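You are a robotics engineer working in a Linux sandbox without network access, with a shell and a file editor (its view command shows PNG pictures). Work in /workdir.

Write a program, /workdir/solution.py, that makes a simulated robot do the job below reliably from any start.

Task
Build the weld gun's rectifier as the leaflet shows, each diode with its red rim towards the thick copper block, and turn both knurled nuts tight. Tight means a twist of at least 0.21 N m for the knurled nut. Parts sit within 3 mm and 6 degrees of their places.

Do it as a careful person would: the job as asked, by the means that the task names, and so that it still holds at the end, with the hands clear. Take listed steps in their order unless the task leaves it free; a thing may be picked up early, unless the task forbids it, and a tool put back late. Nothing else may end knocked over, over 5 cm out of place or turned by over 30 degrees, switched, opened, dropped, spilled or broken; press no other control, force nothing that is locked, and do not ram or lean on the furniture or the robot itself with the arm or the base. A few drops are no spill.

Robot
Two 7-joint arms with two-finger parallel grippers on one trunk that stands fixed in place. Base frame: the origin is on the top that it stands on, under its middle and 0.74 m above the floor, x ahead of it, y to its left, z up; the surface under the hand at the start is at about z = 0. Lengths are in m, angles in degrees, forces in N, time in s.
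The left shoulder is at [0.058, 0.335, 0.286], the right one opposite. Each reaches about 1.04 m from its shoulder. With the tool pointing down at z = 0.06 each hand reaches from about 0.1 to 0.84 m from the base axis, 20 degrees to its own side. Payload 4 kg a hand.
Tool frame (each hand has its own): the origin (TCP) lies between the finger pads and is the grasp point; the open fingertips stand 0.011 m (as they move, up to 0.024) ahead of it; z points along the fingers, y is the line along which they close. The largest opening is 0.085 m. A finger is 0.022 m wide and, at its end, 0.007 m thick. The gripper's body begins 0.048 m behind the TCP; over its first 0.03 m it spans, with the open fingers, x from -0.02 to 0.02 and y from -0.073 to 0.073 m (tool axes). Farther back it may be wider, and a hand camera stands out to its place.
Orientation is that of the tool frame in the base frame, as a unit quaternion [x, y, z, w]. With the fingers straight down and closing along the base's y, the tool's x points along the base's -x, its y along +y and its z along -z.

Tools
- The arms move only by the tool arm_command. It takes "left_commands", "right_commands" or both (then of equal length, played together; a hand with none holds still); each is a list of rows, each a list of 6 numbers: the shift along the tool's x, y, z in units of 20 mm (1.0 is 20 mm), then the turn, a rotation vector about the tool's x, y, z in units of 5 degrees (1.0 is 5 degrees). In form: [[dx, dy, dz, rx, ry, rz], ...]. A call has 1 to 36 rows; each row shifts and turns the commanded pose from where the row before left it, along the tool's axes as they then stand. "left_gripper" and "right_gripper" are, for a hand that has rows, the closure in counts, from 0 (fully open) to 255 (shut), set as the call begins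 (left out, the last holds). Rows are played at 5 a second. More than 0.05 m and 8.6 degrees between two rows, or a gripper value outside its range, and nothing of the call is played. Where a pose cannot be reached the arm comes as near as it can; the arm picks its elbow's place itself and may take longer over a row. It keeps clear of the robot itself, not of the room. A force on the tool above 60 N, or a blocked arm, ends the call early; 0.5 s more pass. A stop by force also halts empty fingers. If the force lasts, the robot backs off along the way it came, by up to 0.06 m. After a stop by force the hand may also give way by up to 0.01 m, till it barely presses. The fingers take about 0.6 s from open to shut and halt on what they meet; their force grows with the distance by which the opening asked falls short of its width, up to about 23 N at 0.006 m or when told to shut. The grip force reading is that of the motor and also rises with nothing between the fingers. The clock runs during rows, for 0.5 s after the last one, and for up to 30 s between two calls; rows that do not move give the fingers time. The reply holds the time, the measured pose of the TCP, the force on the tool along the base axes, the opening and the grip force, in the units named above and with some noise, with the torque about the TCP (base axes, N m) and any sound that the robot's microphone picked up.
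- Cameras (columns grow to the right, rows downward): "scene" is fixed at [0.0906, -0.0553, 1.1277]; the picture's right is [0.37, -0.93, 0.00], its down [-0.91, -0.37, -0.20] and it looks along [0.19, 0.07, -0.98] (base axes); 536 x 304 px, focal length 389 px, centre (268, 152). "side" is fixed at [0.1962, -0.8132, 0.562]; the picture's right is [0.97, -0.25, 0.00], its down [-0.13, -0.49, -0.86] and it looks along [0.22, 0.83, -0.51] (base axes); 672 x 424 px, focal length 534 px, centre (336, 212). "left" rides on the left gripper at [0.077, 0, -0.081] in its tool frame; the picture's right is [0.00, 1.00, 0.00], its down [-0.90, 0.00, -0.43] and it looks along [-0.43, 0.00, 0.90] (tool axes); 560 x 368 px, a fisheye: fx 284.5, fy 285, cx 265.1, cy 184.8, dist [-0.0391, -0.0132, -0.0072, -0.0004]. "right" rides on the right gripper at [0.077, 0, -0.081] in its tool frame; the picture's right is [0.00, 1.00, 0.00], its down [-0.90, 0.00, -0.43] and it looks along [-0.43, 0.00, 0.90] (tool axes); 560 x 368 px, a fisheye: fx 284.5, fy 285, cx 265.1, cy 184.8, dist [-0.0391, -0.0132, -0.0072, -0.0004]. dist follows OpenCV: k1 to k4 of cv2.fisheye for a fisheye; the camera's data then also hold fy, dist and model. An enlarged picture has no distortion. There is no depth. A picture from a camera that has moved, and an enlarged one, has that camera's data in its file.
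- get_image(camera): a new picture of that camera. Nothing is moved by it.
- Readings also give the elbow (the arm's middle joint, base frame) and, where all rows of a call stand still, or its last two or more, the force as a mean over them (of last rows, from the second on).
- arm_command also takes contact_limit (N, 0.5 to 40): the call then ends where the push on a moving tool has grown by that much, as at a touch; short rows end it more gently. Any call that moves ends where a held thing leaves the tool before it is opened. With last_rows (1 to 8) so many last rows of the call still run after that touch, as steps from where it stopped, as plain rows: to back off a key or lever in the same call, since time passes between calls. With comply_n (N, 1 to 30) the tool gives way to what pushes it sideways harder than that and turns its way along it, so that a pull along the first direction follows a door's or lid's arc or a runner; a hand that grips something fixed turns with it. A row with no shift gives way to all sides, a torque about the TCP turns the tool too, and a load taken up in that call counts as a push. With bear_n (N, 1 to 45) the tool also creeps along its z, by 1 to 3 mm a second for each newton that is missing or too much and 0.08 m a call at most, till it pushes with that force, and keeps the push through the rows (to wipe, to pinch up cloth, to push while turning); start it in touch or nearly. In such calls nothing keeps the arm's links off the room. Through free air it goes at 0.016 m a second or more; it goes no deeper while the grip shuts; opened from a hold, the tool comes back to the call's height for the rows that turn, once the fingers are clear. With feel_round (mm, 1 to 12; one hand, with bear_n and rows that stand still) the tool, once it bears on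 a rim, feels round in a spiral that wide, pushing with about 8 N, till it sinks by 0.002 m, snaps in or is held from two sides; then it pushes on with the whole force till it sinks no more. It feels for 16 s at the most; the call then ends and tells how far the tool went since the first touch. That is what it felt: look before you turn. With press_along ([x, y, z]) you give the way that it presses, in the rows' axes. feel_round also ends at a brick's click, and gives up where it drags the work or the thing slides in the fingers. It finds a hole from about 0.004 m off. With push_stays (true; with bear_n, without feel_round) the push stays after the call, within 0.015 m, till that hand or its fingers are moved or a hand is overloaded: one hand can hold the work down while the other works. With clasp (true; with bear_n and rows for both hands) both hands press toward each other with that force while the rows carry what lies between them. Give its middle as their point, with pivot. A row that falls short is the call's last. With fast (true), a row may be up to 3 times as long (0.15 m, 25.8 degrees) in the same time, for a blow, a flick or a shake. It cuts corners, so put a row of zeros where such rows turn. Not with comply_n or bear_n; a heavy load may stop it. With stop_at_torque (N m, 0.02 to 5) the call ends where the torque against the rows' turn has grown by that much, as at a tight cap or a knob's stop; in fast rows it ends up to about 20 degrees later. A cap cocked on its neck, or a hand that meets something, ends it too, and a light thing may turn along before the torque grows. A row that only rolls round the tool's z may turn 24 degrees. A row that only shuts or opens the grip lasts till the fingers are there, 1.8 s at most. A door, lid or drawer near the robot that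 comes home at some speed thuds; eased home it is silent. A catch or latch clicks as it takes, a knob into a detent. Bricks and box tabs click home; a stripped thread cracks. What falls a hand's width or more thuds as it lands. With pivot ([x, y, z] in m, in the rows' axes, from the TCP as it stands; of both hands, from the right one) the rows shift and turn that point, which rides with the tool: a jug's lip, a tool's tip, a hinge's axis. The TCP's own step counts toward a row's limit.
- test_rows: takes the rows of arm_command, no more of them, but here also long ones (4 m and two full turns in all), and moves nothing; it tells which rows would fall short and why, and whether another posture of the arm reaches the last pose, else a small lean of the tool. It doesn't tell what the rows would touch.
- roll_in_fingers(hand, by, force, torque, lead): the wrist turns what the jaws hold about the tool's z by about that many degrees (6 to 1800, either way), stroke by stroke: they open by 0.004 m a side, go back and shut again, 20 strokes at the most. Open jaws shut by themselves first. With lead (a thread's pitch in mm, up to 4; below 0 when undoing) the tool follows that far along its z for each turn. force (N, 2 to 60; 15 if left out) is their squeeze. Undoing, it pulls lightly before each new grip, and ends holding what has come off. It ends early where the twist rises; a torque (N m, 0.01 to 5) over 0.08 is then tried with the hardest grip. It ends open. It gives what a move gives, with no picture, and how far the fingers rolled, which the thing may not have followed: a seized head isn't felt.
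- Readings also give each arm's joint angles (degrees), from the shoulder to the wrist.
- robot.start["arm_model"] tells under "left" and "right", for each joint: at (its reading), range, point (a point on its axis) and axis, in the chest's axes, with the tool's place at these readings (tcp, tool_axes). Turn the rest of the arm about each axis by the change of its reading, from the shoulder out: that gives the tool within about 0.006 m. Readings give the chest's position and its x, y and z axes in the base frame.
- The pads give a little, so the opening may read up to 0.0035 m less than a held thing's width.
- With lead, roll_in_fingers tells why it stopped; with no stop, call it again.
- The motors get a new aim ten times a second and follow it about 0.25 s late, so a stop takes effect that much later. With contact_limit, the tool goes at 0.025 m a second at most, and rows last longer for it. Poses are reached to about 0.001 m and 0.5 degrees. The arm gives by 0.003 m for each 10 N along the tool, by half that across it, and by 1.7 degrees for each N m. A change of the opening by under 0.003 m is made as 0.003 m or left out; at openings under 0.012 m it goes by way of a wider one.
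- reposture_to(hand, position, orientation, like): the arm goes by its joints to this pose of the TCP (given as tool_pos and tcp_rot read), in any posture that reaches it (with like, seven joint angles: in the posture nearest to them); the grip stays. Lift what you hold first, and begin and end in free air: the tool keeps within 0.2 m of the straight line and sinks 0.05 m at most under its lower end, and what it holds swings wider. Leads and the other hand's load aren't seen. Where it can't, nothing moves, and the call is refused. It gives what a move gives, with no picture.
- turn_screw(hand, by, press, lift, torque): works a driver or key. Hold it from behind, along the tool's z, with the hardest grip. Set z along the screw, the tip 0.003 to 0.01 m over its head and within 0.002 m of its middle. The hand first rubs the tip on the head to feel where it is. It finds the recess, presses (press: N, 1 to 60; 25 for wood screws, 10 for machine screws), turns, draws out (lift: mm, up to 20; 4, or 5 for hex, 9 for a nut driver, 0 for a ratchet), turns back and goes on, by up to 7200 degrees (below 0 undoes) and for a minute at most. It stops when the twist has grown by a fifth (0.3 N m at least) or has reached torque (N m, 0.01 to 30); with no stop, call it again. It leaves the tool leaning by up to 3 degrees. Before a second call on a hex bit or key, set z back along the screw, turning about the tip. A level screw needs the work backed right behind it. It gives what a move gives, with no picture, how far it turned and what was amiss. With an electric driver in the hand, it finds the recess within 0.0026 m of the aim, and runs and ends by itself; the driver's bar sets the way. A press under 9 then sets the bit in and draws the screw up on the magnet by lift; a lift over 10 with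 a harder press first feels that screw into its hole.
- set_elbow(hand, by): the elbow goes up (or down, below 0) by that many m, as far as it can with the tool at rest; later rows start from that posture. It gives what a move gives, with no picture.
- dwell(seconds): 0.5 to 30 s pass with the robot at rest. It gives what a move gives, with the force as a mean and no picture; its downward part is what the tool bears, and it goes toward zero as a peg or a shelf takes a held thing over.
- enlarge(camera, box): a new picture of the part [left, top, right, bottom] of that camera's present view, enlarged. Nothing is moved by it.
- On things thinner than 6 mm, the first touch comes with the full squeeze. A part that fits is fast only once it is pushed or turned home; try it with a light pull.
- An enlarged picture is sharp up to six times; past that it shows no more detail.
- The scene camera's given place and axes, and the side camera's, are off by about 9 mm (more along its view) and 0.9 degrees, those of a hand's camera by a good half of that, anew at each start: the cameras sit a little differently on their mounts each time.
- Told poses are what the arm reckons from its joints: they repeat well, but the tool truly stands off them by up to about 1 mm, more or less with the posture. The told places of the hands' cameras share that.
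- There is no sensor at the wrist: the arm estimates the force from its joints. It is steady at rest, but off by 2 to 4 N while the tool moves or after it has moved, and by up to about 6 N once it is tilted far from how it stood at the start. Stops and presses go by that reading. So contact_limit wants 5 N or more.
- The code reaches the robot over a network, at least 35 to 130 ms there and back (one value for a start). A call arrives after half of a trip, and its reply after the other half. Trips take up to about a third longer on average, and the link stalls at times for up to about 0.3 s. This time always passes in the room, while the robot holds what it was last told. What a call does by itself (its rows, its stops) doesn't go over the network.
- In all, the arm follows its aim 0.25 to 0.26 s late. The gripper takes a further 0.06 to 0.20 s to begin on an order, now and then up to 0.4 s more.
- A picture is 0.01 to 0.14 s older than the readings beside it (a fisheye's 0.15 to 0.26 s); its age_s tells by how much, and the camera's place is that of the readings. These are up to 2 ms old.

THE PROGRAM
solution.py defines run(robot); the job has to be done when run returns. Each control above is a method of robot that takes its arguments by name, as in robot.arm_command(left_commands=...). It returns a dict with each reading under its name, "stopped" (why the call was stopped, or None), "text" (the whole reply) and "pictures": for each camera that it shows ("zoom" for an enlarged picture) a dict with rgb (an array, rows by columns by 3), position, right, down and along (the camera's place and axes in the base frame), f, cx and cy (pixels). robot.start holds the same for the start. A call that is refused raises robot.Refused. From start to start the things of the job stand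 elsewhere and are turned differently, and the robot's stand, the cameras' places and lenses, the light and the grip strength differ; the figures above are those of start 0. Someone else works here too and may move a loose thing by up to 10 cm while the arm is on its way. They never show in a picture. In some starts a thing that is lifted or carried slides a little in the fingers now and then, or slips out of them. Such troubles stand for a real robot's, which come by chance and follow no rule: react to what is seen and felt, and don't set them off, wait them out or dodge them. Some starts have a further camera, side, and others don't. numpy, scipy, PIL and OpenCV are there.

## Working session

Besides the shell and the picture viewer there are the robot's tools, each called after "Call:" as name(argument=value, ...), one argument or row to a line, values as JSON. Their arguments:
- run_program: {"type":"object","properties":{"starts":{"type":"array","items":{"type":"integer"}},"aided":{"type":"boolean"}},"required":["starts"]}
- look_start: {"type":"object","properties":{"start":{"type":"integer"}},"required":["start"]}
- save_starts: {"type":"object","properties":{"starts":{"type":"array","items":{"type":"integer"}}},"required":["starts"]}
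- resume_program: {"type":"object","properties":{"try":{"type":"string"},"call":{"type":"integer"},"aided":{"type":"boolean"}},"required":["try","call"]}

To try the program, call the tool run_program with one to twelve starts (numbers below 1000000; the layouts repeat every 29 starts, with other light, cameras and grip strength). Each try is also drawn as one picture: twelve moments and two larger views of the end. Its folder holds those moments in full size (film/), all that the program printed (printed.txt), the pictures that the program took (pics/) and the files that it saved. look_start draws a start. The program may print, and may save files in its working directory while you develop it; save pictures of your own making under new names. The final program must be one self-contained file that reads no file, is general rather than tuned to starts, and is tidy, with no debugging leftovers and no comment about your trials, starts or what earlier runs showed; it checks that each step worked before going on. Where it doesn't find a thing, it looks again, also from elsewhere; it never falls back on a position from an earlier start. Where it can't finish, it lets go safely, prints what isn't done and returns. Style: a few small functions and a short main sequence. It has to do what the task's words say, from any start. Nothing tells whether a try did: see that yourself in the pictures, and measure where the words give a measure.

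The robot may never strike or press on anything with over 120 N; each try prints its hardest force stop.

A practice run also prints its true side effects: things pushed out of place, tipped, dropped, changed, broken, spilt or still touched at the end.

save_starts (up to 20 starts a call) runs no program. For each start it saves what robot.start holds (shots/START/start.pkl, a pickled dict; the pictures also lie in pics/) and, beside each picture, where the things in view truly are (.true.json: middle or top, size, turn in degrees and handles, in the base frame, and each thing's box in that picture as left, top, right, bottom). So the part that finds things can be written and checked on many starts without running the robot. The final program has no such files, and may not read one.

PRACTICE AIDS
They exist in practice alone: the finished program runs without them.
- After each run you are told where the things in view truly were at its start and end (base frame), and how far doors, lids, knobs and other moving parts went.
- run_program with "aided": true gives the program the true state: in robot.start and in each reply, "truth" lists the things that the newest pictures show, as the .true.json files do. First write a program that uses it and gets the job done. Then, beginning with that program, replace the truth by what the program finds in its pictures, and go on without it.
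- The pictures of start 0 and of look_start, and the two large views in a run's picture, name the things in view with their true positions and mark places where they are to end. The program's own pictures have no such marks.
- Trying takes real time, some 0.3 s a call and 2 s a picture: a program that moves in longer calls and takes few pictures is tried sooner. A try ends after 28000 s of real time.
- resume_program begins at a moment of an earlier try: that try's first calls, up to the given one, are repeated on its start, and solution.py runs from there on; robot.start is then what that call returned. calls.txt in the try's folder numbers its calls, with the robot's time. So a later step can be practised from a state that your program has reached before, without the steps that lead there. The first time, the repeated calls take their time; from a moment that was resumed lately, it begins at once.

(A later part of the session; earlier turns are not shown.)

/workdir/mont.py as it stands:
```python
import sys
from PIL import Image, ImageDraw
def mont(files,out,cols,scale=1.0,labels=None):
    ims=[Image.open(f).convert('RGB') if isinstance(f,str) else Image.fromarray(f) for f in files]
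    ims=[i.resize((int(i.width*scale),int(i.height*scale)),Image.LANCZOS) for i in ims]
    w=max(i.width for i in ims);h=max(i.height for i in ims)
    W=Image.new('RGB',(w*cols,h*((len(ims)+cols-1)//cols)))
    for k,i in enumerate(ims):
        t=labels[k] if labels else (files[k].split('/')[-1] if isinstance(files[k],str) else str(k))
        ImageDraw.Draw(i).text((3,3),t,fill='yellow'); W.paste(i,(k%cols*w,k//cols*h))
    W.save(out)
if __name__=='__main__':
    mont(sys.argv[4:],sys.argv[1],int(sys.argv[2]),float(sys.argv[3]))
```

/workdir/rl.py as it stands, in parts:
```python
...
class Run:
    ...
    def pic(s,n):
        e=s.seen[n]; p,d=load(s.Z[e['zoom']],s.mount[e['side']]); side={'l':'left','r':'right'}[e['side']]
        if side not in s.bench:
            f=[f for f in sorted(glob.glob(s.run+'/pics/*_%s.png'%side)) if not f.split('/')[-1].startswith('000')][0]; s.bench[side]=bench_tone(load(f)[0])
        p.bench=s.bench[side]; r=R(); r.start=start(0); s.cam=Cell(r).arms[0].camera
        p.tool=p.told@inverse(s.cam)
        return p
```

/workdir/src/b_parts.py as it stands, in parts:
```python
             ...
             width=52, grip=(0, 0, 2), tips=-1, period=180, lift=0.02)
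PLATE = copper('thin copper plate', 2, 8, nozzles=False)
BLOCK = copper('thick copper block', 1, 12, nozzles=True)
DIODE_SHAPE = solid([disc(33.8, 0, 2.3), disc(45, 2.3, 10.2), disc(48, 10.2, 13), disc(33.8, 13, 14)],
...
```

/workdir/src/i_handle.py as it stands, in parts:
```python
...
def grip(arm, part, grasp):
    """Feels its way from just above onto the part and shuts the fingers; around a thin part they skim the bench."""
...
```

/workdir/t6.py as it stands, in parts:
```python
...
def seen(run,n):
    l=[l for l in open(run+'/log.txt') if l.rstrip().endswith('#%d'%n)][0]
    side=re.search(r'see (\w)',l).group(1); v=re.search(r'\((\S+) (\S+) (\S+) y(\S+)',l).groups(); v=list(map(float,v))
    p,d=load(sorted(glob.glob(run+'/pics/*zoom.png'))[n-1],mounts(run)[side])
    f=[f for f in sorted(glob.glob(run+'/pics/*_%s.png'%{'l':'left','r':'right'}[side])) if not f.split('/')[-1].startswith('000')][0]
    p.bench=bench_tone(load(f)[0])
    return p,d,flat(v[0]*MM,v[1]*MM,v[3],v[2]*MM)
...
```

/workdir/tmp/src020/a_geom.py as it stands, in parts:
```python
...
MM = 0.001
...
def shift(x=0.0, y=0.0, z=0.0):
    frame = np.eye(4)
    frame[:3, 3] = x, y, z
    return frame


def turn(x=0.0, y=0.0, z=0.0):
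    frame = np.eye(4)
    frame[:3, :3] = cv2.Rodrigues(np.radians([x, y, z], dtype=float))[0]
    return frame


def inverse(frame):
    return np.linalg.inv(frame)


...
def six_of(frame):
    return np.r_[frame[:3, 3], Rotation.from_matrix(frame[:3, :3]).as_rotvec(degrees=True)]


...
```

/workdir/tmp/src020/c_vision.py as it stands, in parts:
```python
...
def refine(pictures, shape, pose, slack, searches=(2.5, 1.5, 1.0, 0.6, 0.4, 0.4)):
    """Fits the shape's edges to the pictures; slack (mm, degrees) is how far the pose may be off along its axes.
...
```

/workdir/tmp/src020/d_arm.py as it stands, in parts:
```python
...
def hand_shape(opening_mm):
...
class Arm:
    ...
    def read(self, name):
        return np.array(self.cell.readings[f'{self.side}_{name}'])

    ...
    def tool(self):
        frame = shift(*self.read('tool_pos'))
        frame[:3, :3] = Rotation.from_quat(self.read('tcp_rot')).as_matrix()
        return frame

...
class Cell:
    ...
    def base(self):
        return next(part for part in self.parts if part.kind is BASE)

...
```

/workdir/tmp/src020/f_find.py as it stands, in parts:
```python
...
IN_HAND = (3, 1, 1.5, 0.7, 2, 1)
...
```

```bash
cd /workdir && grep -n "plate" runs/028_start138/log.txt | grep -v tie | sed -E 's/ d \[[^]]*\]//; s/thin copper //' | sed -n 3,24p | cut -c1-120; echo; grep -n "" runs/028_start141/log.txt | awk -F'[: ]' '$2>=470 && $2<=700' | sed -E 's/ d \[[^]]*\]//; s/thick copper //' | cut -c1-170 | head -70
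```

```text
23:50   see r plate (419.4 -202.6 -1.7 y110.5 t1.1) score 0.78 #10
26:52   see r plate (419.0 -209.0 -0.3 y110.6 t0.5) score 0.78 #11
29:58   see r plate (418.9 -210.0 0.2 y110.6 t0.2) score 0.88 #12
32:65   see r plate (419.4 -210.3 -2.4 y110.0 t1.2) score 0.76 #13
35:68   see r plate (418.6 -210.1 -2.6 y110.0 t1.7) score 0.79 #14
38:73   see r plate (418.0 -209.0 -0.3 y110.2 t1.1) score 0.89 #15
41:75   see r plate (419.0 -209.8 -0.6 y110.5 t1.1) score 0.79 #16
73:119   see l plate (655.2 -2.6 0.0 y-175.1 t0.0) score 0.46 #28
74:119   see l plate (156.5 43.8 -0.1 y37.0 t0.0) score 0.83 #29
161:320 PICK plate right (656.3 -14.5 17.6 y4.9 t0.0) lean 0 0.012 
163:327   see r plate (654.4 -3.0 -0.0 y-175.3 t0.0) score 0.35 #79
164:329   see r plate (654.0 -3.1 -0.0 y-175.3 t0.0) score 0.28 #80
165:329 TROUBLE the plate is not where it was 
170:353  INSPECT plate [660.  -8.  10.] 0.707 (655.9 -3.2 4.5 y-175.5 t1.3) #81
173:364 PICK plate right (656.9 -15.1 22.2 y-175.5 t0.0) lean 0 0.009 
175:373   see r plate (655.6 -3.0 4.2 y-175.4 t0.0) score 0.65 #83
176:375   see r plate (655.8 -3.0 4.4 y-175.4 t0.0) score 0.65 #84
177:382  grip r plate 72.100 (656.5 -15.3 23.1 y-175.4 t0.5) [ 0.2 -1.8  2.2] 
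178:384   see r plate (656.0 -2.6 33.9 y-175.4 t0.3) score 0.81 #85
180:389   see r plate (537.5 -224.3 124.5 y119.0 t0.6) score 0.77 #86
182:394   see r plate (539.2 -226.0 92.0 y119.6 t0.1) score 0.69 #88
184:399   see r plate (536.8 -225.2 81.5 y119.6 t0.4) score 0.70 #90

191:470   see l block (138.1 95.0 31.0 y160.4 t0.5) score 0.77 #101
192:478  go l (222.5 -238.2 143.9 y-64.8 t10.3) elbow 0.07 [ 91  41  28  82 -22  51   7] 
193:478   see l block (214.9 -250.5 123.5 y-65.7 t1.1) score 0.42 #102
194:478   see l block (212.5 -244.4 124.9 y-64.9 t17.4) score 0.37 #103
195:478   see l tie plate (213.3 -244.1 0.0 y115.1 t0.0) score 0.66 #104
196:485   see l block (212.2 -243.5 90.9 y-65.6 t3.9) score 0.33 #105
197:485   see l block (212.1 -241.8 92.3 y-64.9 t19.7) score 0.32 #106
198:485 TROUBLE the block has shifted in the fingers 
199:487 ASIDE 0 (360.0 -200.0 0.0 y45.0 t0.0) (347.3 -196.7 17.0 y44.8 t27.8) 
200:496 TEXT mean force: [0.92, 0.38, 0.28]
209:496 TROUBLE the left hand did not get there: None 
210:497 ASIDE 0 (360.0 -200.0 0.0 y-135.0 t0.0) (372.7 -203.3 17.0 y-135.2 t27.8) 
211:505  go l (372.7 -203.3 47.0 y-135.2 t27.8) elbow 0.18 [ 23  68 -55  71  29  53  68] 
212:506  low l (363.2 -200.9 39.2 y-134.5 t1.9) [-0.5 -2.  -1.9] 
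213:517  go l (658.4 330.0 724.1 y0.0 t62.0) elbow 0.03 [-22  10 -32  49  13  61  -6] 
214:520  unwound left [-1  8 -1 49  0 61  0] 
215:525  go r (187.9 -199.1 240.0 y119.5 t0.0) elbow 0.03 [ 26 -13 -14 130  -4  62  80] 
216:525   see r tie plate (213.4 -243.7 0.0 y100.4 t0.0) score 0.02 #107
217:525   see r tie plate (302.6 -178.1 0.0 y141.7 t0.0) score 0.13 #108
218:531  go r (257.4 -218.5 240.0 y29.5 t0.0) elbow 0.01 [  9  -7 -18 126  -3  61   5] 
219:531   see r tie plate (213.0 -243.9 0.0 y115.4 t0.0) score 0.02 #109
220:531   see r tie plate (333.3 -253.9 0.0 y95.2 t0.0) score 0.06 #110
221:542  go r (187.1 -287.5 240.0 y-120.5 t0.0) elbow 0.09 [ -17  -23  -20  135   -8   68 -119] 
222:542   see r tie plate (213.4 -243.8 -0.0 y100.2 t0.0) score 0.01 #111
223:542   see r tie plate (308.1 -197.8 -0.0 y138.4 t0.0) score 0.09 #112
224:549  go r (658.4 -330.0 724.1 y0.0 t62.0) elbow 0.01 [-7  8 -9 50  3 60 -1] 
225:555  go l (226.2 -194.3 240.0 y74.9 t0.0) elbow 0.00 [  73   36    2   69    0   75 -147] 
226:555   see l tie plate (212.5 -243.6 -0.0 y114.9 t0.0) score 0.01 #113
227:555   see l tie plate (310.4 -196.4 -0.0 y107.9 t0.0) score 0.08 #114
228:565  go l (226.1 -292.8 240.0 y-75.1 t0.0) elbow 0.04 [ 69  54 -22  36  17  92  -7] 
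229:565   see l tie plate (213.0 -243.3 0.0 y115.2 t0.0) score 0.01 #115
230:565   see l tie plate (309.0 -193.7 -0.0 y134.0 t0.0) score 0.13 #116
231:574  go l (148.7 -200.5 229.7 y-165.1 t20.0) elbow 0.06 [ 64  24 -24  97  19  42  68] 
232:574   see l tie plate (213.2 -243.9 -0.0 y100.9 t0.0) score 0.01 #117
233:574   see l tie plate (342.5 -265.4 -0.0 y92.7 t0.0) score 0.15 #118
234:574 TROUBLE the tie plate is not where it was 
235:582  go l (658.4 330.0 724.1 y0.0 t62.0) elbow 0.01 [12  7 17 51 -6 60  3] 
236:584  unwound left [ 1  8  2 50 -1 60  0] 
237:590  go r (187.9 -199.1 240.0 y119.5 t0.0) elbow 0.05 [ 16 -14 -22 130  -6  63  84] 
238:590   see r tie plate (212.8 -243.7 -0.0 y100.6 t0.0) score 0.01 #119
239:590   see r tie plate (303.1 -178.0 -0.0 y141.4 t0.0) score 0.11 #120
240:595  go r (257.4 -218.5 240.0 y29.5 t0.0) elbow 0.02 [ -2  -7 -28 125  -4  61   6] 
241:595   see r tie plate (213.2 -243.5 0.0 y115.0 t0.0) score 0.02 #121
242:595   see r tie plate (338.5 -249.1 0.0 y94.4 t0.0) score 0.08 #122
243:607  go r (187.1 -287.5 240.0 y-120.5 t0.0) elbow 0.04 [   2  -22  -10  135   -4   66 -130] 
244:607   see r tie plate (213.0 -243.5 -0.0 y100.5 t0.0) score 0.01 #123
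245:607   see r tie plate (302.4 -186.9 0.0 y109.4 t0.0) score 0.09 #124
246:614  go r (658.4 -330.0 724.1 y0.0 t62.0) elbow 0.00 [ 5  8  8 50 -3 60  2] 
247:620  go l (226.2 -194.3 240.0 y74.9 t0.0) elbow 0.00 [  73   35    1   70   -1   75 -147] 
248:620   see l tie plate (212.6 -244.3 -0.0 y100.1 t0.0) score 0.01 #125
249:620   see l tie plate (310.7 -196.3 0.0 y106.4 t0.0) score 0.09 #126
250:630  go l (226.1 -292.8 240.0 y-75.1 t0.0) elbow 0.05 [ 68  54 -25  36  20  92  -8] 
251:630   see l tie plate (212.7 -242.6 0.0 y99.7 t0.0) score 0.01 #127
252:630   see l tie plate (308.2 -193.9 -0.0 y136.8 t0.0) score 0.12 #128
253:640  go l (148.7 -200.5 229.7 y-165.1 t20.0) elbow 0.02 [76 22 -7 97  8 41 77] 
254:640   see l tie plate (213.7 -243.8 0.0 y100.2 t0.0) score 0.02 #129
255:640   see l tie plate (346.0 -266.0 -0.0 y89.4 t0.0) score 0.10 #130
256:640 TROUBLE the tie plate is not where it was 
257:648  go l (658.4 330.0 724.1 y0.0 t62.0) elbow 0.03 [ 29   8  39  51 -13  61   7] 
258:651  unwound left [ 0  8  1 50  0 60  0] 
259:656  go r (187.9 -199.1 240.0 y119.5 t0.0) elbow 0.01 [ 34 -13  -9 131  -2  62  78] 
260:656   see r tie plate (213.4 -244.0 0.0 y100.6 t0.0) score 0.01 #131
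261:656   see r tie plate (302.4 -177.2 0.0 y139.5 t0.0) score 0.14 #132
262:662  go r (257.4 -218.5 240.0 y29.5 t0.0) elbow 0.00 [ 16  -6 -12 125  -2  61   3] 
263:662   see r tie plate (213.0 -243.3 -0.0 y115.3 t0.0) score 0.02 #133
264:662   see r tie plate (333.9 -253.7 0.0 y96.0 t0.0) score 0.06 #134
265:672  go r (187.1 -287.5 240.0 y-120.5 t0.0) elbow 0.10 [ -19  -24  -21  135   -9   68 -118] 
266:672   see r tie plate (213.2 -243.2 -0.0 y100.3 t0.0) score 0.01 #135
267:672   see r tie plate (303.2 -188.2 -0.0 y109.9 t0.0) score 0.09 #136
268:679  go r (658.4 -330.0 724.1 y0.0 t62.0) elbow 0.01 [ -7   9 -10  49   4  60  -2] 
```

```bash
cd /workdir && R=runs/028_start141; python3 mont.py tmp/o.png 3 0.55 $R/see101.jpg $R/see102.jpg $R/see103.jpg $R/see104.jpg $R/see105.jpg $R/see106.jpg; sed -n 184,191p $R/log.txt | cut -c1-140; sed -n 200,209p $R/log.txt | cut -c1-330
```

```text
445  seat diode True 1.559 (213.4 -245.7 26.1 y-79.9 t1.2) [ 1.1  0.7 -0.5] 
450   see l diode (212.9 -244.8 25.3 y-79.9 t0.5) d [-1.0 -0.3 0.8 | 0.3 0.4 0.0] score 0.99 #98
450 PICK thick copper block left (134.1 83.7 19.3 y160.4 t10.0) lean 10 0.009 
459  go l (147.2 79.0 98.1 y160.4 t10.0) elbow 0.07 [ 42  24 -26 130   5  36 128] 
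459   see l thick copper block (138.7 95.2 0.3 y160.5 t0.0) d [-1.6 -0.4 0.3 | 0.0 0.0 0.0] score 0.81 #99
461   see l thick copper block (138.8 94.9 0.3 y160.4 t0.0) d [-0.1 0.2 0.3 | -0.0 0.0 -0.0] score 0.78 #100
468  grip l thick copper block 71.900 (136.9 83.0 19.9 y160.5 t10.0) [ 0.5 -0.3  0.8] 
470   see l thick copper block (138.1 95.0 31.0 y160.4 t0.5) d [-0.2 0.6 1.0 | -0.4 0.3 -0.0] score 0.77 #101
496 TEXT mean force: [0.92, 0.38, 0.28]
right_ft_torque: [-0.06, 0.05, -0.31]
right_gripper_width: 0.0851
right_gripper_force: 0.0
right_joint angles: [2.8, 7.8, 4.0, 50.4, -1.2, 59.6, 0.8]
right_elbow: [0.118, -0.333, 0.7031]
left joints allow a turn about the tool's z of: [310.0, -80.0]
chest position: [0.0001, -0.0001, 0.2858]
chest axes: [[1.0, 0.0, 0.0003], [0.0, 1.0, -0.0002], [-0.0003, 0.0002, 1.0]] (344.5 -208.0 69.0 y44.2 t26.5) (347.3 -196.7 47.0 y44.8 t27.8) 
496 TROUBLE the left hand did not get there: None 
```

View /workdir/tmp/o.png

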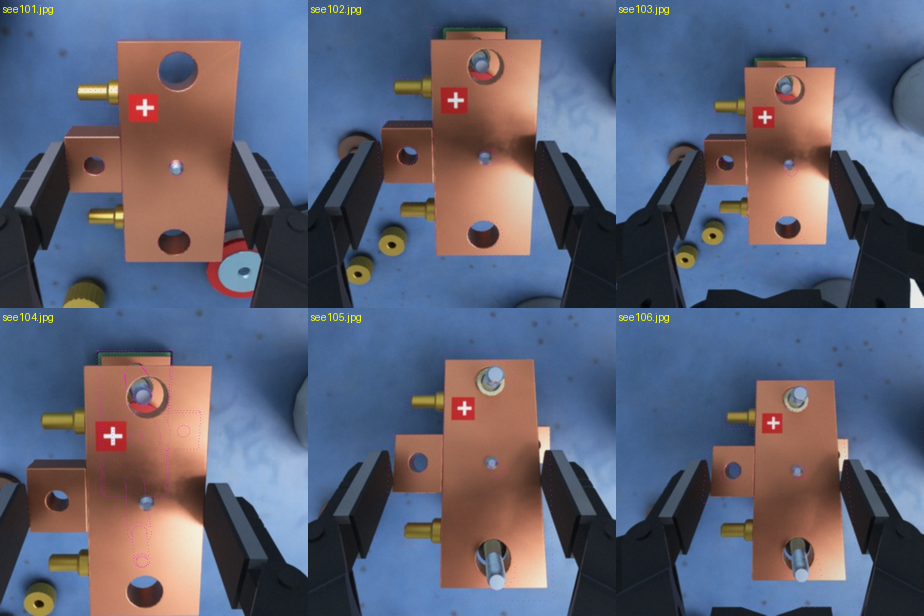

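```bash
cd /workdir && cat ins.py | head -30; cat > tmp/h1.py <<'EOF'
exec(open('/workdir/rl.py').read())
import time
r=Run('028_start141')
p0=r.pic(101); e=r.seen[101]; k=e['kind']
pose0,sc=refine([p0],k.shape,e['pose'],IN_HAND); hold=inverse(p0.tool)@pose0; print(sc)
for n in (102,103,105,106):
    p=r.pic(n); p.screens=[(hand_shape(72),p.tool)]; base=p.tool@hold; grip=shift(*np.multiply(k.grip,MM)); res=[]
    for pitch in range(-24,25,6):
        for dx in (-9,-4.5,0,4.5,9):
            for dz in (-8,-4,0,4):
                f,s=refine([p],k.shape,base@grip@turn(y=pitch)@inverse(grip)@shift(dx*MM,0,dz*MM),IN_HAND); res.append((s,f))
    res.sort(key=lambda x:-x[0])
    for s,f in res[:3]: print(n,'%.2f'%s,six_of(inverse(base@grip)@f@grip)*[1e3,1e3,1e3,1,1,1])
    f=res[0][1]; f2,s=refine([p],k.shape,f,(3,3,3,3,3,3)); print('  free %.2f'%s,six_of(inverse(base@grip)@f2@grip)*[1e3,1e3,1e3,1,1,1])
EOF
python3 tmp/h1.py
```

```text
exec(open('/workdir/off.py').read())
import pickle,re,time,sys
from mont import mont
ALLK={k.name:k for k in (*KINDS,TURNED_DIODE)}
def load_insp(f):
    d=pickle.load(open(f,'rb')); un=lambda L:[(Shape(*s),fr) for s,fr in L]
    pics=[]
    for v in d['pics']:
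        p=Picture.__new__(Picture); vars(p).update(v); p.smooth=p.smooth.astype(np.float32); p.screens=un(p.screens); pics.append(p)
    r=R(); r.start=start(0); c=Cell(r); c.fixed=un(d['fixed'])
    c.parts=[Part(ALLK[n],pose,None if i is None else STEPS[i]) for n,pose,i in d['parts']]
    c.stands=un(d.get('stands',[]))
    return c,pics,ALLK[d['kind']],d['point'],d['pose']
def fmt(x): return 'None' if x is None else '(%.1f %.1f %.1f y%.0f t%.1f)' % (*x[:3, 3] * 1000, yaw_of(x), tilt_of(x))
def overlay(pics,shape,pose,out,h=500,crop=None):
    ims=[]
    for p in pics:
        im=p.smooth.clip(0,255).astype(np.uint8).copy(); k=1
        if crop:
            c=p.project(moved(pose,shape.middle)); r=int(crop*p.scale(pose)); k=h/(2*r)
            M=np.array([[k,0,-(c[0]-r)*k],[0,k,-(c[1]-r)*k]]); im=cv2.warpAffine(im,M,(h,h),flags=cv2.INTER_CUBIC); f=lambda u:u*k+M[:,2]
        else:
            k=h/im.shape[0]; im=cv2.resize(im,(int(im.shape[1]*k),h)); f=lambda u:(u+.5)*k-.5
        if pose is not None:
            for u in visible_edges(p,shape,pose,p.screens)[1]: cv2.circle(im,tuple(int(x+.5) for x in f(u)),1,(255,0,255),-1)
        ims.append(im)
    cv2.imwrite(out,np.hstack(ims)[...,::-1])
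0.7556179775280899
102 0.81 [-0.387  0.156 -8.176  0.107  5.194 -0.062]
102 0.80 [-0.354  0.15  -8.081  0.006  5.028 -0.068]
102 0.57 [-0.13  -0.15  -5.926 -0.202  2.244 -0.375]
  free 0.81 [-0.384  0.154 -8.168  0.134  5.192 -0.068]
103 0.76 [-0.406  0.123 -8.208  0.071  5.236 -0.069]
103 0.75 [-0.367  0.115 -8.104 -0.02   5.064 -0.078]
103 0.60 [-0.18  -0.15  -6.105 -0.181  2.517 -0.359]
  free 0.76 [-0.401  0.123 -8.2    0.094  5.233 -0.074]
105 0.37 [-3.034 -0.35  -8.059  0.004 23.995 -0.573]
105 0.34 [-1.329 -0.468 -4.713 -0.038 18.324 -0.66 ]
105 0.33 [-2.492 -0.14  -7.575 -0.039 18.458 -0.459]
  free 0.82 [ -3.887   0.061 -11.93   -0.055  27.742  -0.144]
106 0.39 [-3.182 -0.378 -8.139 -0.052 23.942 -0.58 ]
106 0.35 [-2.614 -0.134 -7.761 -0.061 18.68  -0.709]
106 0.33 [-3.174 -1.059  1.388 -0.029 24.009 -0.123]
  free 0.78 [ -3.967   0.083 -12.067   0.032  27.963  -0.076]
```

```bash
cd /workdir && grep -n "" runs/028_start142/log.txt | awk -F'[: ]' '$2>=490 && $2<=1300' | grep -v "  see\| go \|unwound" | sed -E 's/ d \[[^]]*\]//; s/thick copper //' | cut -c1-150 | head -50
```

```text
210:499  INSPECT turned diode [372.  24.  10.] 0.078 (407.1 83.3 25.6 y115.4 t56.0) #106
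215:524  INSPECT turned diode [212. 576.  10.] 0.000 (168.5 627.3 48.6 y-124.5 t70.8) #107
219:544  INSPECT turned diode [ 96. 212.  10.] 0.002 (24.1 295.6 13.3 y-131.1 t0.7) #108
223:569  INSPECT turned diode [148. 516.  10.] 0.114 (160.1 440.2 0.1 y63.7 t2.2) #109
231:604  INSPECT turned diode [168. 488.  10.] 0.097 (170.5 444.6 18.8 y-52.8 t64.0) #110
235:622  INSPECT turned diode [196. 368.  10.] 0.199 (156.8 455.0 22.0 y-51.9 t51.2) #111
239:644  INSPECT turned diode [ 64. 484.  10.] 0.051 (165.2 445.8 2.0 y-2.2 t10.3) #112
247:682  INSPECT turned diode [456. 696.  10.] 0.0 (300.4 152.4 50.5 y11.3 t0.0) #113
251:704  INSPECT turned diode [812. 696.  10.] 0.020 (821.1 811.5 13.1 y-17.5 t0.6) #114
255:734  INSPECT turned diode [724. 204.  10.] 0.0 (300.4 152.4 50.5 y11.3 t0.0) #115
263:768  INSPECT turned diode [272. 432.  10.] 0.185 (161.7 447.1 15.0 y116.9 t0.5) #116
267:788  INSPECT turned diode [376. 340.  10.] 0.001 (357.4 303.3 25.9 y150.2 t61.2) #117
272:809  INSPECT turned diode [ 88. 444.  10.] 0.125 (30.6 363.5 32.4 y42.9 t65.1) #118
276:828  INSPECT turned diode [396. 644.  10.] 0.012 (306.6 694.7 13.6 y-27.7 t0.1) #119
284:860  INSPECT turned diode [200. 332.  10.] 0.002 (146.4 386.2 17.6 y134.6 t64.2) #120
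288:879  INSPECT turned diode [308. 300.  10.] 0.003 (337.0 276.9 26.3 y115.4 t70.9) #121
292:900  INSPECT turned diode [192. 244.  10.] 0.0 (300.4 152.4 50.5 y11.3 t0.0) #122
297:924  INSPECT turned diode [-60.  96.  10.] 0.026 (-8.1 28.2 50.1 y35.1 t31.7) #123
304:978  INSPECT turned diode [44. 80. 10.] 0.013 (-33.7 80.1 90.6 y-29.1 t48.0) #124
313:1020  INSPECT turned diode [ 76. 404.  10.] 0.237 (167.5 451.8 20.0 y120.2 t24.3) #125
317:1040  INSPECT turned diode [316. 696.  10.] 0.0 (300.4 152.4 50.5 y11.3 t0.0) #126
324:1066  INSPECT turned diode [ 104. -252.   10.] 0.100 (51.5 -299.4 25.4 y34.2 t82.4) #127
325:1066  INSPECT turned diode [876. 424.  10.] 0 None #128
326:1066  INSPECT turned diode [876. 312.  10.] 0 None #129
332:1095  INSPECT turned diode [600. 560.  10.] 0.0 (300.4 152.4 50.5 y11.3 t0.0) #130
336:1116  INSPECT turned diode [820. 460.  10.] 0.0 (300.4 152.4 50.5 y11.3 t0.0) #131
338:1126  INSPECT turned diode [884. 596.  10.] 0 None #132
345:1157  INSPECT turned diode [456. 472.  10.] 0.0 (300.4 152.4 50.5 y11.3 t0.0) #133
349:1179  INSPECT turned diode [416. 584.  10.] 0.0 (300.4 152.4 50.5 y11.3 t0.0) #134
352:1188 TROUBLE the turned diode was not found 
357:1204  INSPECT turned diode [160. 444.  10.] 0.318 (161.8 446.8 16.1 y29.0 t3.9) #136
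361:1228  INSPECT turned diode [-60. 308.  10.] 0.045 (37.8 353.6 26.5 y31.3 t43.8) #137
365:1246  INSPECT turned diode [372.  24.  10.] 0.068 (419.2 93.4 17.6 y-63.5 t53.7) #138
370:1272  INSPECT turned diode [212. 576.  10.] 0.000 (185.3 668.8 19.6 y-59.9 t55.5) #139
374:1292  INSPECT turned diode [ 92. 208.  10.] 0.001 (22.2 272.3 50.4 y-3.4 t47.6) #140
```

```bash
cd /workdir && for s in 137 140; do grep -n "" runs/028_start$s/log.txt | awk -F'[: ]' '$2>=480 && $2<=1350' | grep "INSPECT\|TROUBLE\|ASIDE\|PICK\|low\|grip" | sed -E 's/ d \[[^]]*\]//; s/thick copper //' | cut -c1-120 | head -42; echo; done
```

```text
220:484 PICK diode right (252.6 -148.8 24.3 y45.0 t47.0) lean -47 0.012 
224:502  grip r diode 47.200 (255.5 -146.5 24.1 y45.0 t46.9) [ 1.3 -0.1  0.1] 
226:504 ASIDE 65 (400.0 0.0 0.0 y-60.0 t0.0) (401.2 -0.7 24.8 y-60.5 t68.1) 
227:507 TEXT t_gripper_force: 3.2
234:507 TROUBLE the right hand did not get there: stopped in row 10 (right hand): the held thing left the tool; the comm
239:529  INSPECT turned diode [ 284. -108.   10.] 0.085 (278.4 -112.6 -0.8 y-136.1 t1.4) #125
243:555  INSPECT turned diode [ 636. -148.   10.] 0.117 (580.7 -123.8 23.4 y-136.6 t67.3) #126
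247:576  INSPECT turned diode [ 744. -180.   10.] 0.0 (115.6 88.0 50.5 y100.8 t0.0) #127
254:604  INSPECT turned diode [296. 384.  10.] 0.002 (293.5 402.9 -0.7 y-124.2 t0.1) #128
258:627  INSPECT turned diode [384. 216.  10.] 0.0 (115.6 88.0 50.5 y100.8 t0.0) #129
264:657  INSPECT turned diode [ 292. -656.   10.] 0.000 (260.2 -693.1 17.0 y95.6 t37.1) #130
268:678  INSPECT turned diode [ 220. -656.   10.] 0.027 (201.0 -696.0 64.2 y5.9 t84.5) #131
273:707  INSPECT turned diode [488. 204.  10.] 0.130 (511.5 254.7 8.0 y-165.5 t4.5) #132
277:740  INSPECT turned diode [516. 104.  10.] 0.184 (533.4 89.2 22.6 y-79.5 t89.7) #133
283:766  INSPECT turned diode [332. 396.  10.] 0.000 (260.0 396.6 24.1 y70.1 t88.7) #134
288:795  INSPECT turned diode [ 648. -212.   10.] 0.032 (588.3 -133.5 8.0 y9.9 t24.7) #135
292:819  INSPECT turned diode [508. 176.  10.] 0.168 (521.5 174.6 23.6 y-79.8 t76.8) #136
298:844  INSPECT turned diode [400.  76.  10.] 0.008 (519.0 61.8 13.9 y-47.5 t0.8) #137
302:864  INSPECT turned diode [432. -24.  10.] 0.035 (553.1 23.0 13.7 y-137.2 t0.6) #138
310:906  INSPECT turned diode [ -60. -288.   10.] 0.0 (115.6 88.0 50.5 y100.8 t0.0) #139
314:924  INSPECT turned diode [ -60. -200.   10.] 0.0 (115.6 88.0 50.5 y100.8 t0.0) #140
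319:950  INSPECT turned diode [64. 88. 10.] 0.062 (-10.1 23.0 46.5 y-153.4 t82.6) #141
323:970  INSPECT turned diode [ 592. -152.   10.] 0.123 (582.0 -128.4 15.5 y-102.4 t29.8) #142
329:999  INSPECT turned diode [316. 232.  10.] 0.0 (115.6 88.0 50.5 y100.8 t0.0) #143
333:1021  INSPECT turned diode [312. 284.  10.] 0.0 (115.6 88.0 50.5 y100.8 t0.0) #144
340:1051  INSPECT turned diode [ 164. -672.   10.] 0.104 (169.1 -734.9 90.3 y-96.1 t62.8) #145
344:1074  INSPECT turned diode [ -16. -672.   10.] 0.081 (-66.3 -600.4 30.9 y-129.3 t63.6) #146
351:1110  INSPECT turned diode [ 616. -200.   10.] 0.104 (584.4 -120.4 29.8 y73.9 t30.0) #147
355:1122  INSPECT turned diode [ 692. -276.   10.] 0.0 (115.6 88.0 50.5 y100.8 t0.0) #148
359:1137  INSPECT turned diode [ 736. -324.   10.] 0.0 (115.6 88.0 50.5 y100.8 t0.0) #149
365:1179  INSPECT turned diode [544. -32.  10.] 0.086 (559.2 -14.8 17.7 y37.0 t65.7) #150
371:1208  INSPECT turned diode [ 556. -104.   10.] 0.118 (587.7 -128.9 18.7 y54.8 t46.6) #151
374:1218 TROUBLE the turned diode was not found 
379:1238  INSPECT turned diode [ 284. -108.   10.] 0.506 (284.7 -107.1 14.1 y150.7 t0.5) #153
382:1245 PICK diode left (277.6 -107.3 24.3 y-179.3 t47.0) lean -47 0.012 
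386:1270  grip l diode 47.500 (275.7 -108.3 24.6 y-179.1 t46.9) [-0.3 -1.5  0.8] 
388:1272 ASIDE 65 (320.0 0.0 0.0 y-90.0 t0.0) (319.1 -0.2 24.3 y-89.8 t68.4) 
399:1284 TROUBLE the left hand did not get there: None 
400:1286 ASIDE 65 (400.0 40.0 0.0 y60.0 t0.0) (400.9 39.8 24.3 y60.2 t68.4) 
402:1306  low l (413.4 62.2 24.2 y-120.4 t64.9) [ 0.  -3.7  0.7] 
405:1316 PICK turned diode left (400.0 40.0 27.3 y-45.0 t0.0) lean 0 0.012 
409:1333  grip l turned diode 44.900 (405.6 47.7 27.2 y-45.2 t0.3) [ 0.9 -2.6  0.2] 

236:492 TROUBLE the diode is not where it was 
241:517  INSPECT turned diode [372.  64.  10.] 0.211 (443.6 8.9 29.7 y-56.5 t41.7) #134
245:538  INSPECT turned diode [328. 100.  10.] 0.037 (202.1 148.9 14.1 y139.1 t0.5) #135
249:563  INSPECT turned diode [440.  12.  10.] 0.126 (443.6 21.3 15.9 y32.8 t48.2) #136
254:584  INSPECT turned diode [164. 144.  10.] 0.008 (177.3 166.8 -0.9 y168.8 t1.2) #137
258:604  INSPECT turned diode [ 92. 244.  10.] 0.133 (47.5 291.6 31.3 y162.2 t76.2) #138
266:638  INSPECT turned diode [380. 308.  10.] 0.0 (273.1 -21.5 50.5 y23.0 t0.0) #139
270:658  INSPECT turned diode [ 224. -156.   10.] 0.044 (131.9 -125.9 20.7 y-15.1 t21.7) #140
275:680  INSPECT turned diode [ 604. -176.   10.] 0.135 (542.2 -78.8 67.8 y-105.9 t56.9) #141
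276:680  INSPECT turned diode [936. 208.  10.] 0 None #142
280:708  INSPECT turned diode [672. 408.  10.] 0.0 (273.1 -21.5 50.5 y23.0 t0.0) #143
288:741  INSPECT turned diode [504. 376.  10.] 0.187 (489.9 283.8 44.8 y-84.1 t48.5) #144
292:763  INSPECT turned diode [516. -76.  10.] 0.088 (446.1 23.2 25.6 y-74.8 t81.7) #145
296:793  INSPECT turned diode [544. 456.  10.] 0.0 (273.1 -21.5 50.5 y23.0 t0.0) #146
301:812  INSPECT turned diode [160. 200.  10.] 0.019 (160.5 139.9 19.9 y-84.3 t41.5) #147
305:830  INSPECT turned diode [ 36. 236.  10.] 0.145 (41.6 299.7 23.1 y152.9 t81.6) #148
312:866  INSPECT turned diode [272.  64.  10.] 0.000 (272.7 -21.5 50.5 y23.0 t0.7) #149
316:888  INSPECT turned diode [176.  24.  10.] 0.0 (273.1 -21.5 50.5 y23.0 t0.0) #150
323:922  INSPECT turned diode [  48. -120.   10.] 0.121 (2.5 -37.0 68.2 y-41.8 t84.5) #151
327:942  INSPECT turned diode [ 640. -112.   10.] 0.076 (582.7 -103.6 34.6 y-2.9 t80.9) #152
331:958  INSPECT turned diode [ 692. -116.   10.] 0.035 (795.0 -104.7 60.3 y-174.1 t57.5) #153
338:988  INSPECT turned diode [216. -56.  10.] 0.046 (248.4 -34.3 68.4 y-15.5 t87.9) #154
342:1009  INSPECT turned diode [ 20. 104.  10.] 0.073 (-45.7 44.1 46.9 y-93.9 t52.9) #155
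349:1040  INSPECT turned diode [ 48. 420.  10.] 0.134 (21.4 363.1 22.4 y-150.1 t80.7) #156
353:1061  INSPECT turned diode [ 564. -148.   10.] 0.129 (539.4 -83.9 11.3 y-106.0 t41.2) #157
359:1094  INSPECT turned diode [  72. -220.   10.] 0.101 (142.7 -292.4 27.2 y176.9 t24.4) #158
361:1103  INSPECT turned diode [ 848. -124.   10.] 0 None #159
365:1131  INSPECT turned diode [ 816. -376.   10.] 0.014 (775.0 -480.8 47.1 y87.0 t54.8) #160
368:1146  INSPECT turned diode [ 824. -164.   10.] 0 None #161
373:1165  INSPECT turned diode [ 364. -396.   10.] 0.0 (273.1 -21.5 50.5 y23.0 t0.0) #162
378:1192  INSPECT turned diode [496. 100.  10.] 0.125 (431.5 9.7 22.0 y-4.6 t20.5) #163
382:1219  INSPECT turned diode [ 812. -232.   10.] 0.0 (273.1 -21.5 50.5 y23.0 t0.0) #164
385:1232 TROUBLE the turned diode was not found 
390:1251  INSPECT turned diode [440.  12.  10.] 0.522 (439.2 11.3 14.7 y-143.7 t1.6) #166
393:1261 PICK diode right (436.9 18.1 24.3 y111.3 t47.0) lean -47 0.011 
397:1279  grip r diode 46.800 (435.7 17.5 24.8 y111.3 t46.8) [ 0.  -1.  -0.8] 
399:1281 ASIDE 65 (440.0 0.0 0.0 y-60.0 t0.0) (440.5 -0.9 24.6 y-59.6 t68.9) 
401:1297  low r (453.9 -22.0 25.7 y120.2 t64.9) [0.2 0.  3.4] 
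402:1301 PICK turned diode right (440.0 0.0 27.3 y45.0 t0.0) lean 0 0.010 
408:1342  grip r turned diode 44.700 (440.8 -2.9 28.0 y44.8 t0.1) [0.9 2.1 1.2] 
```

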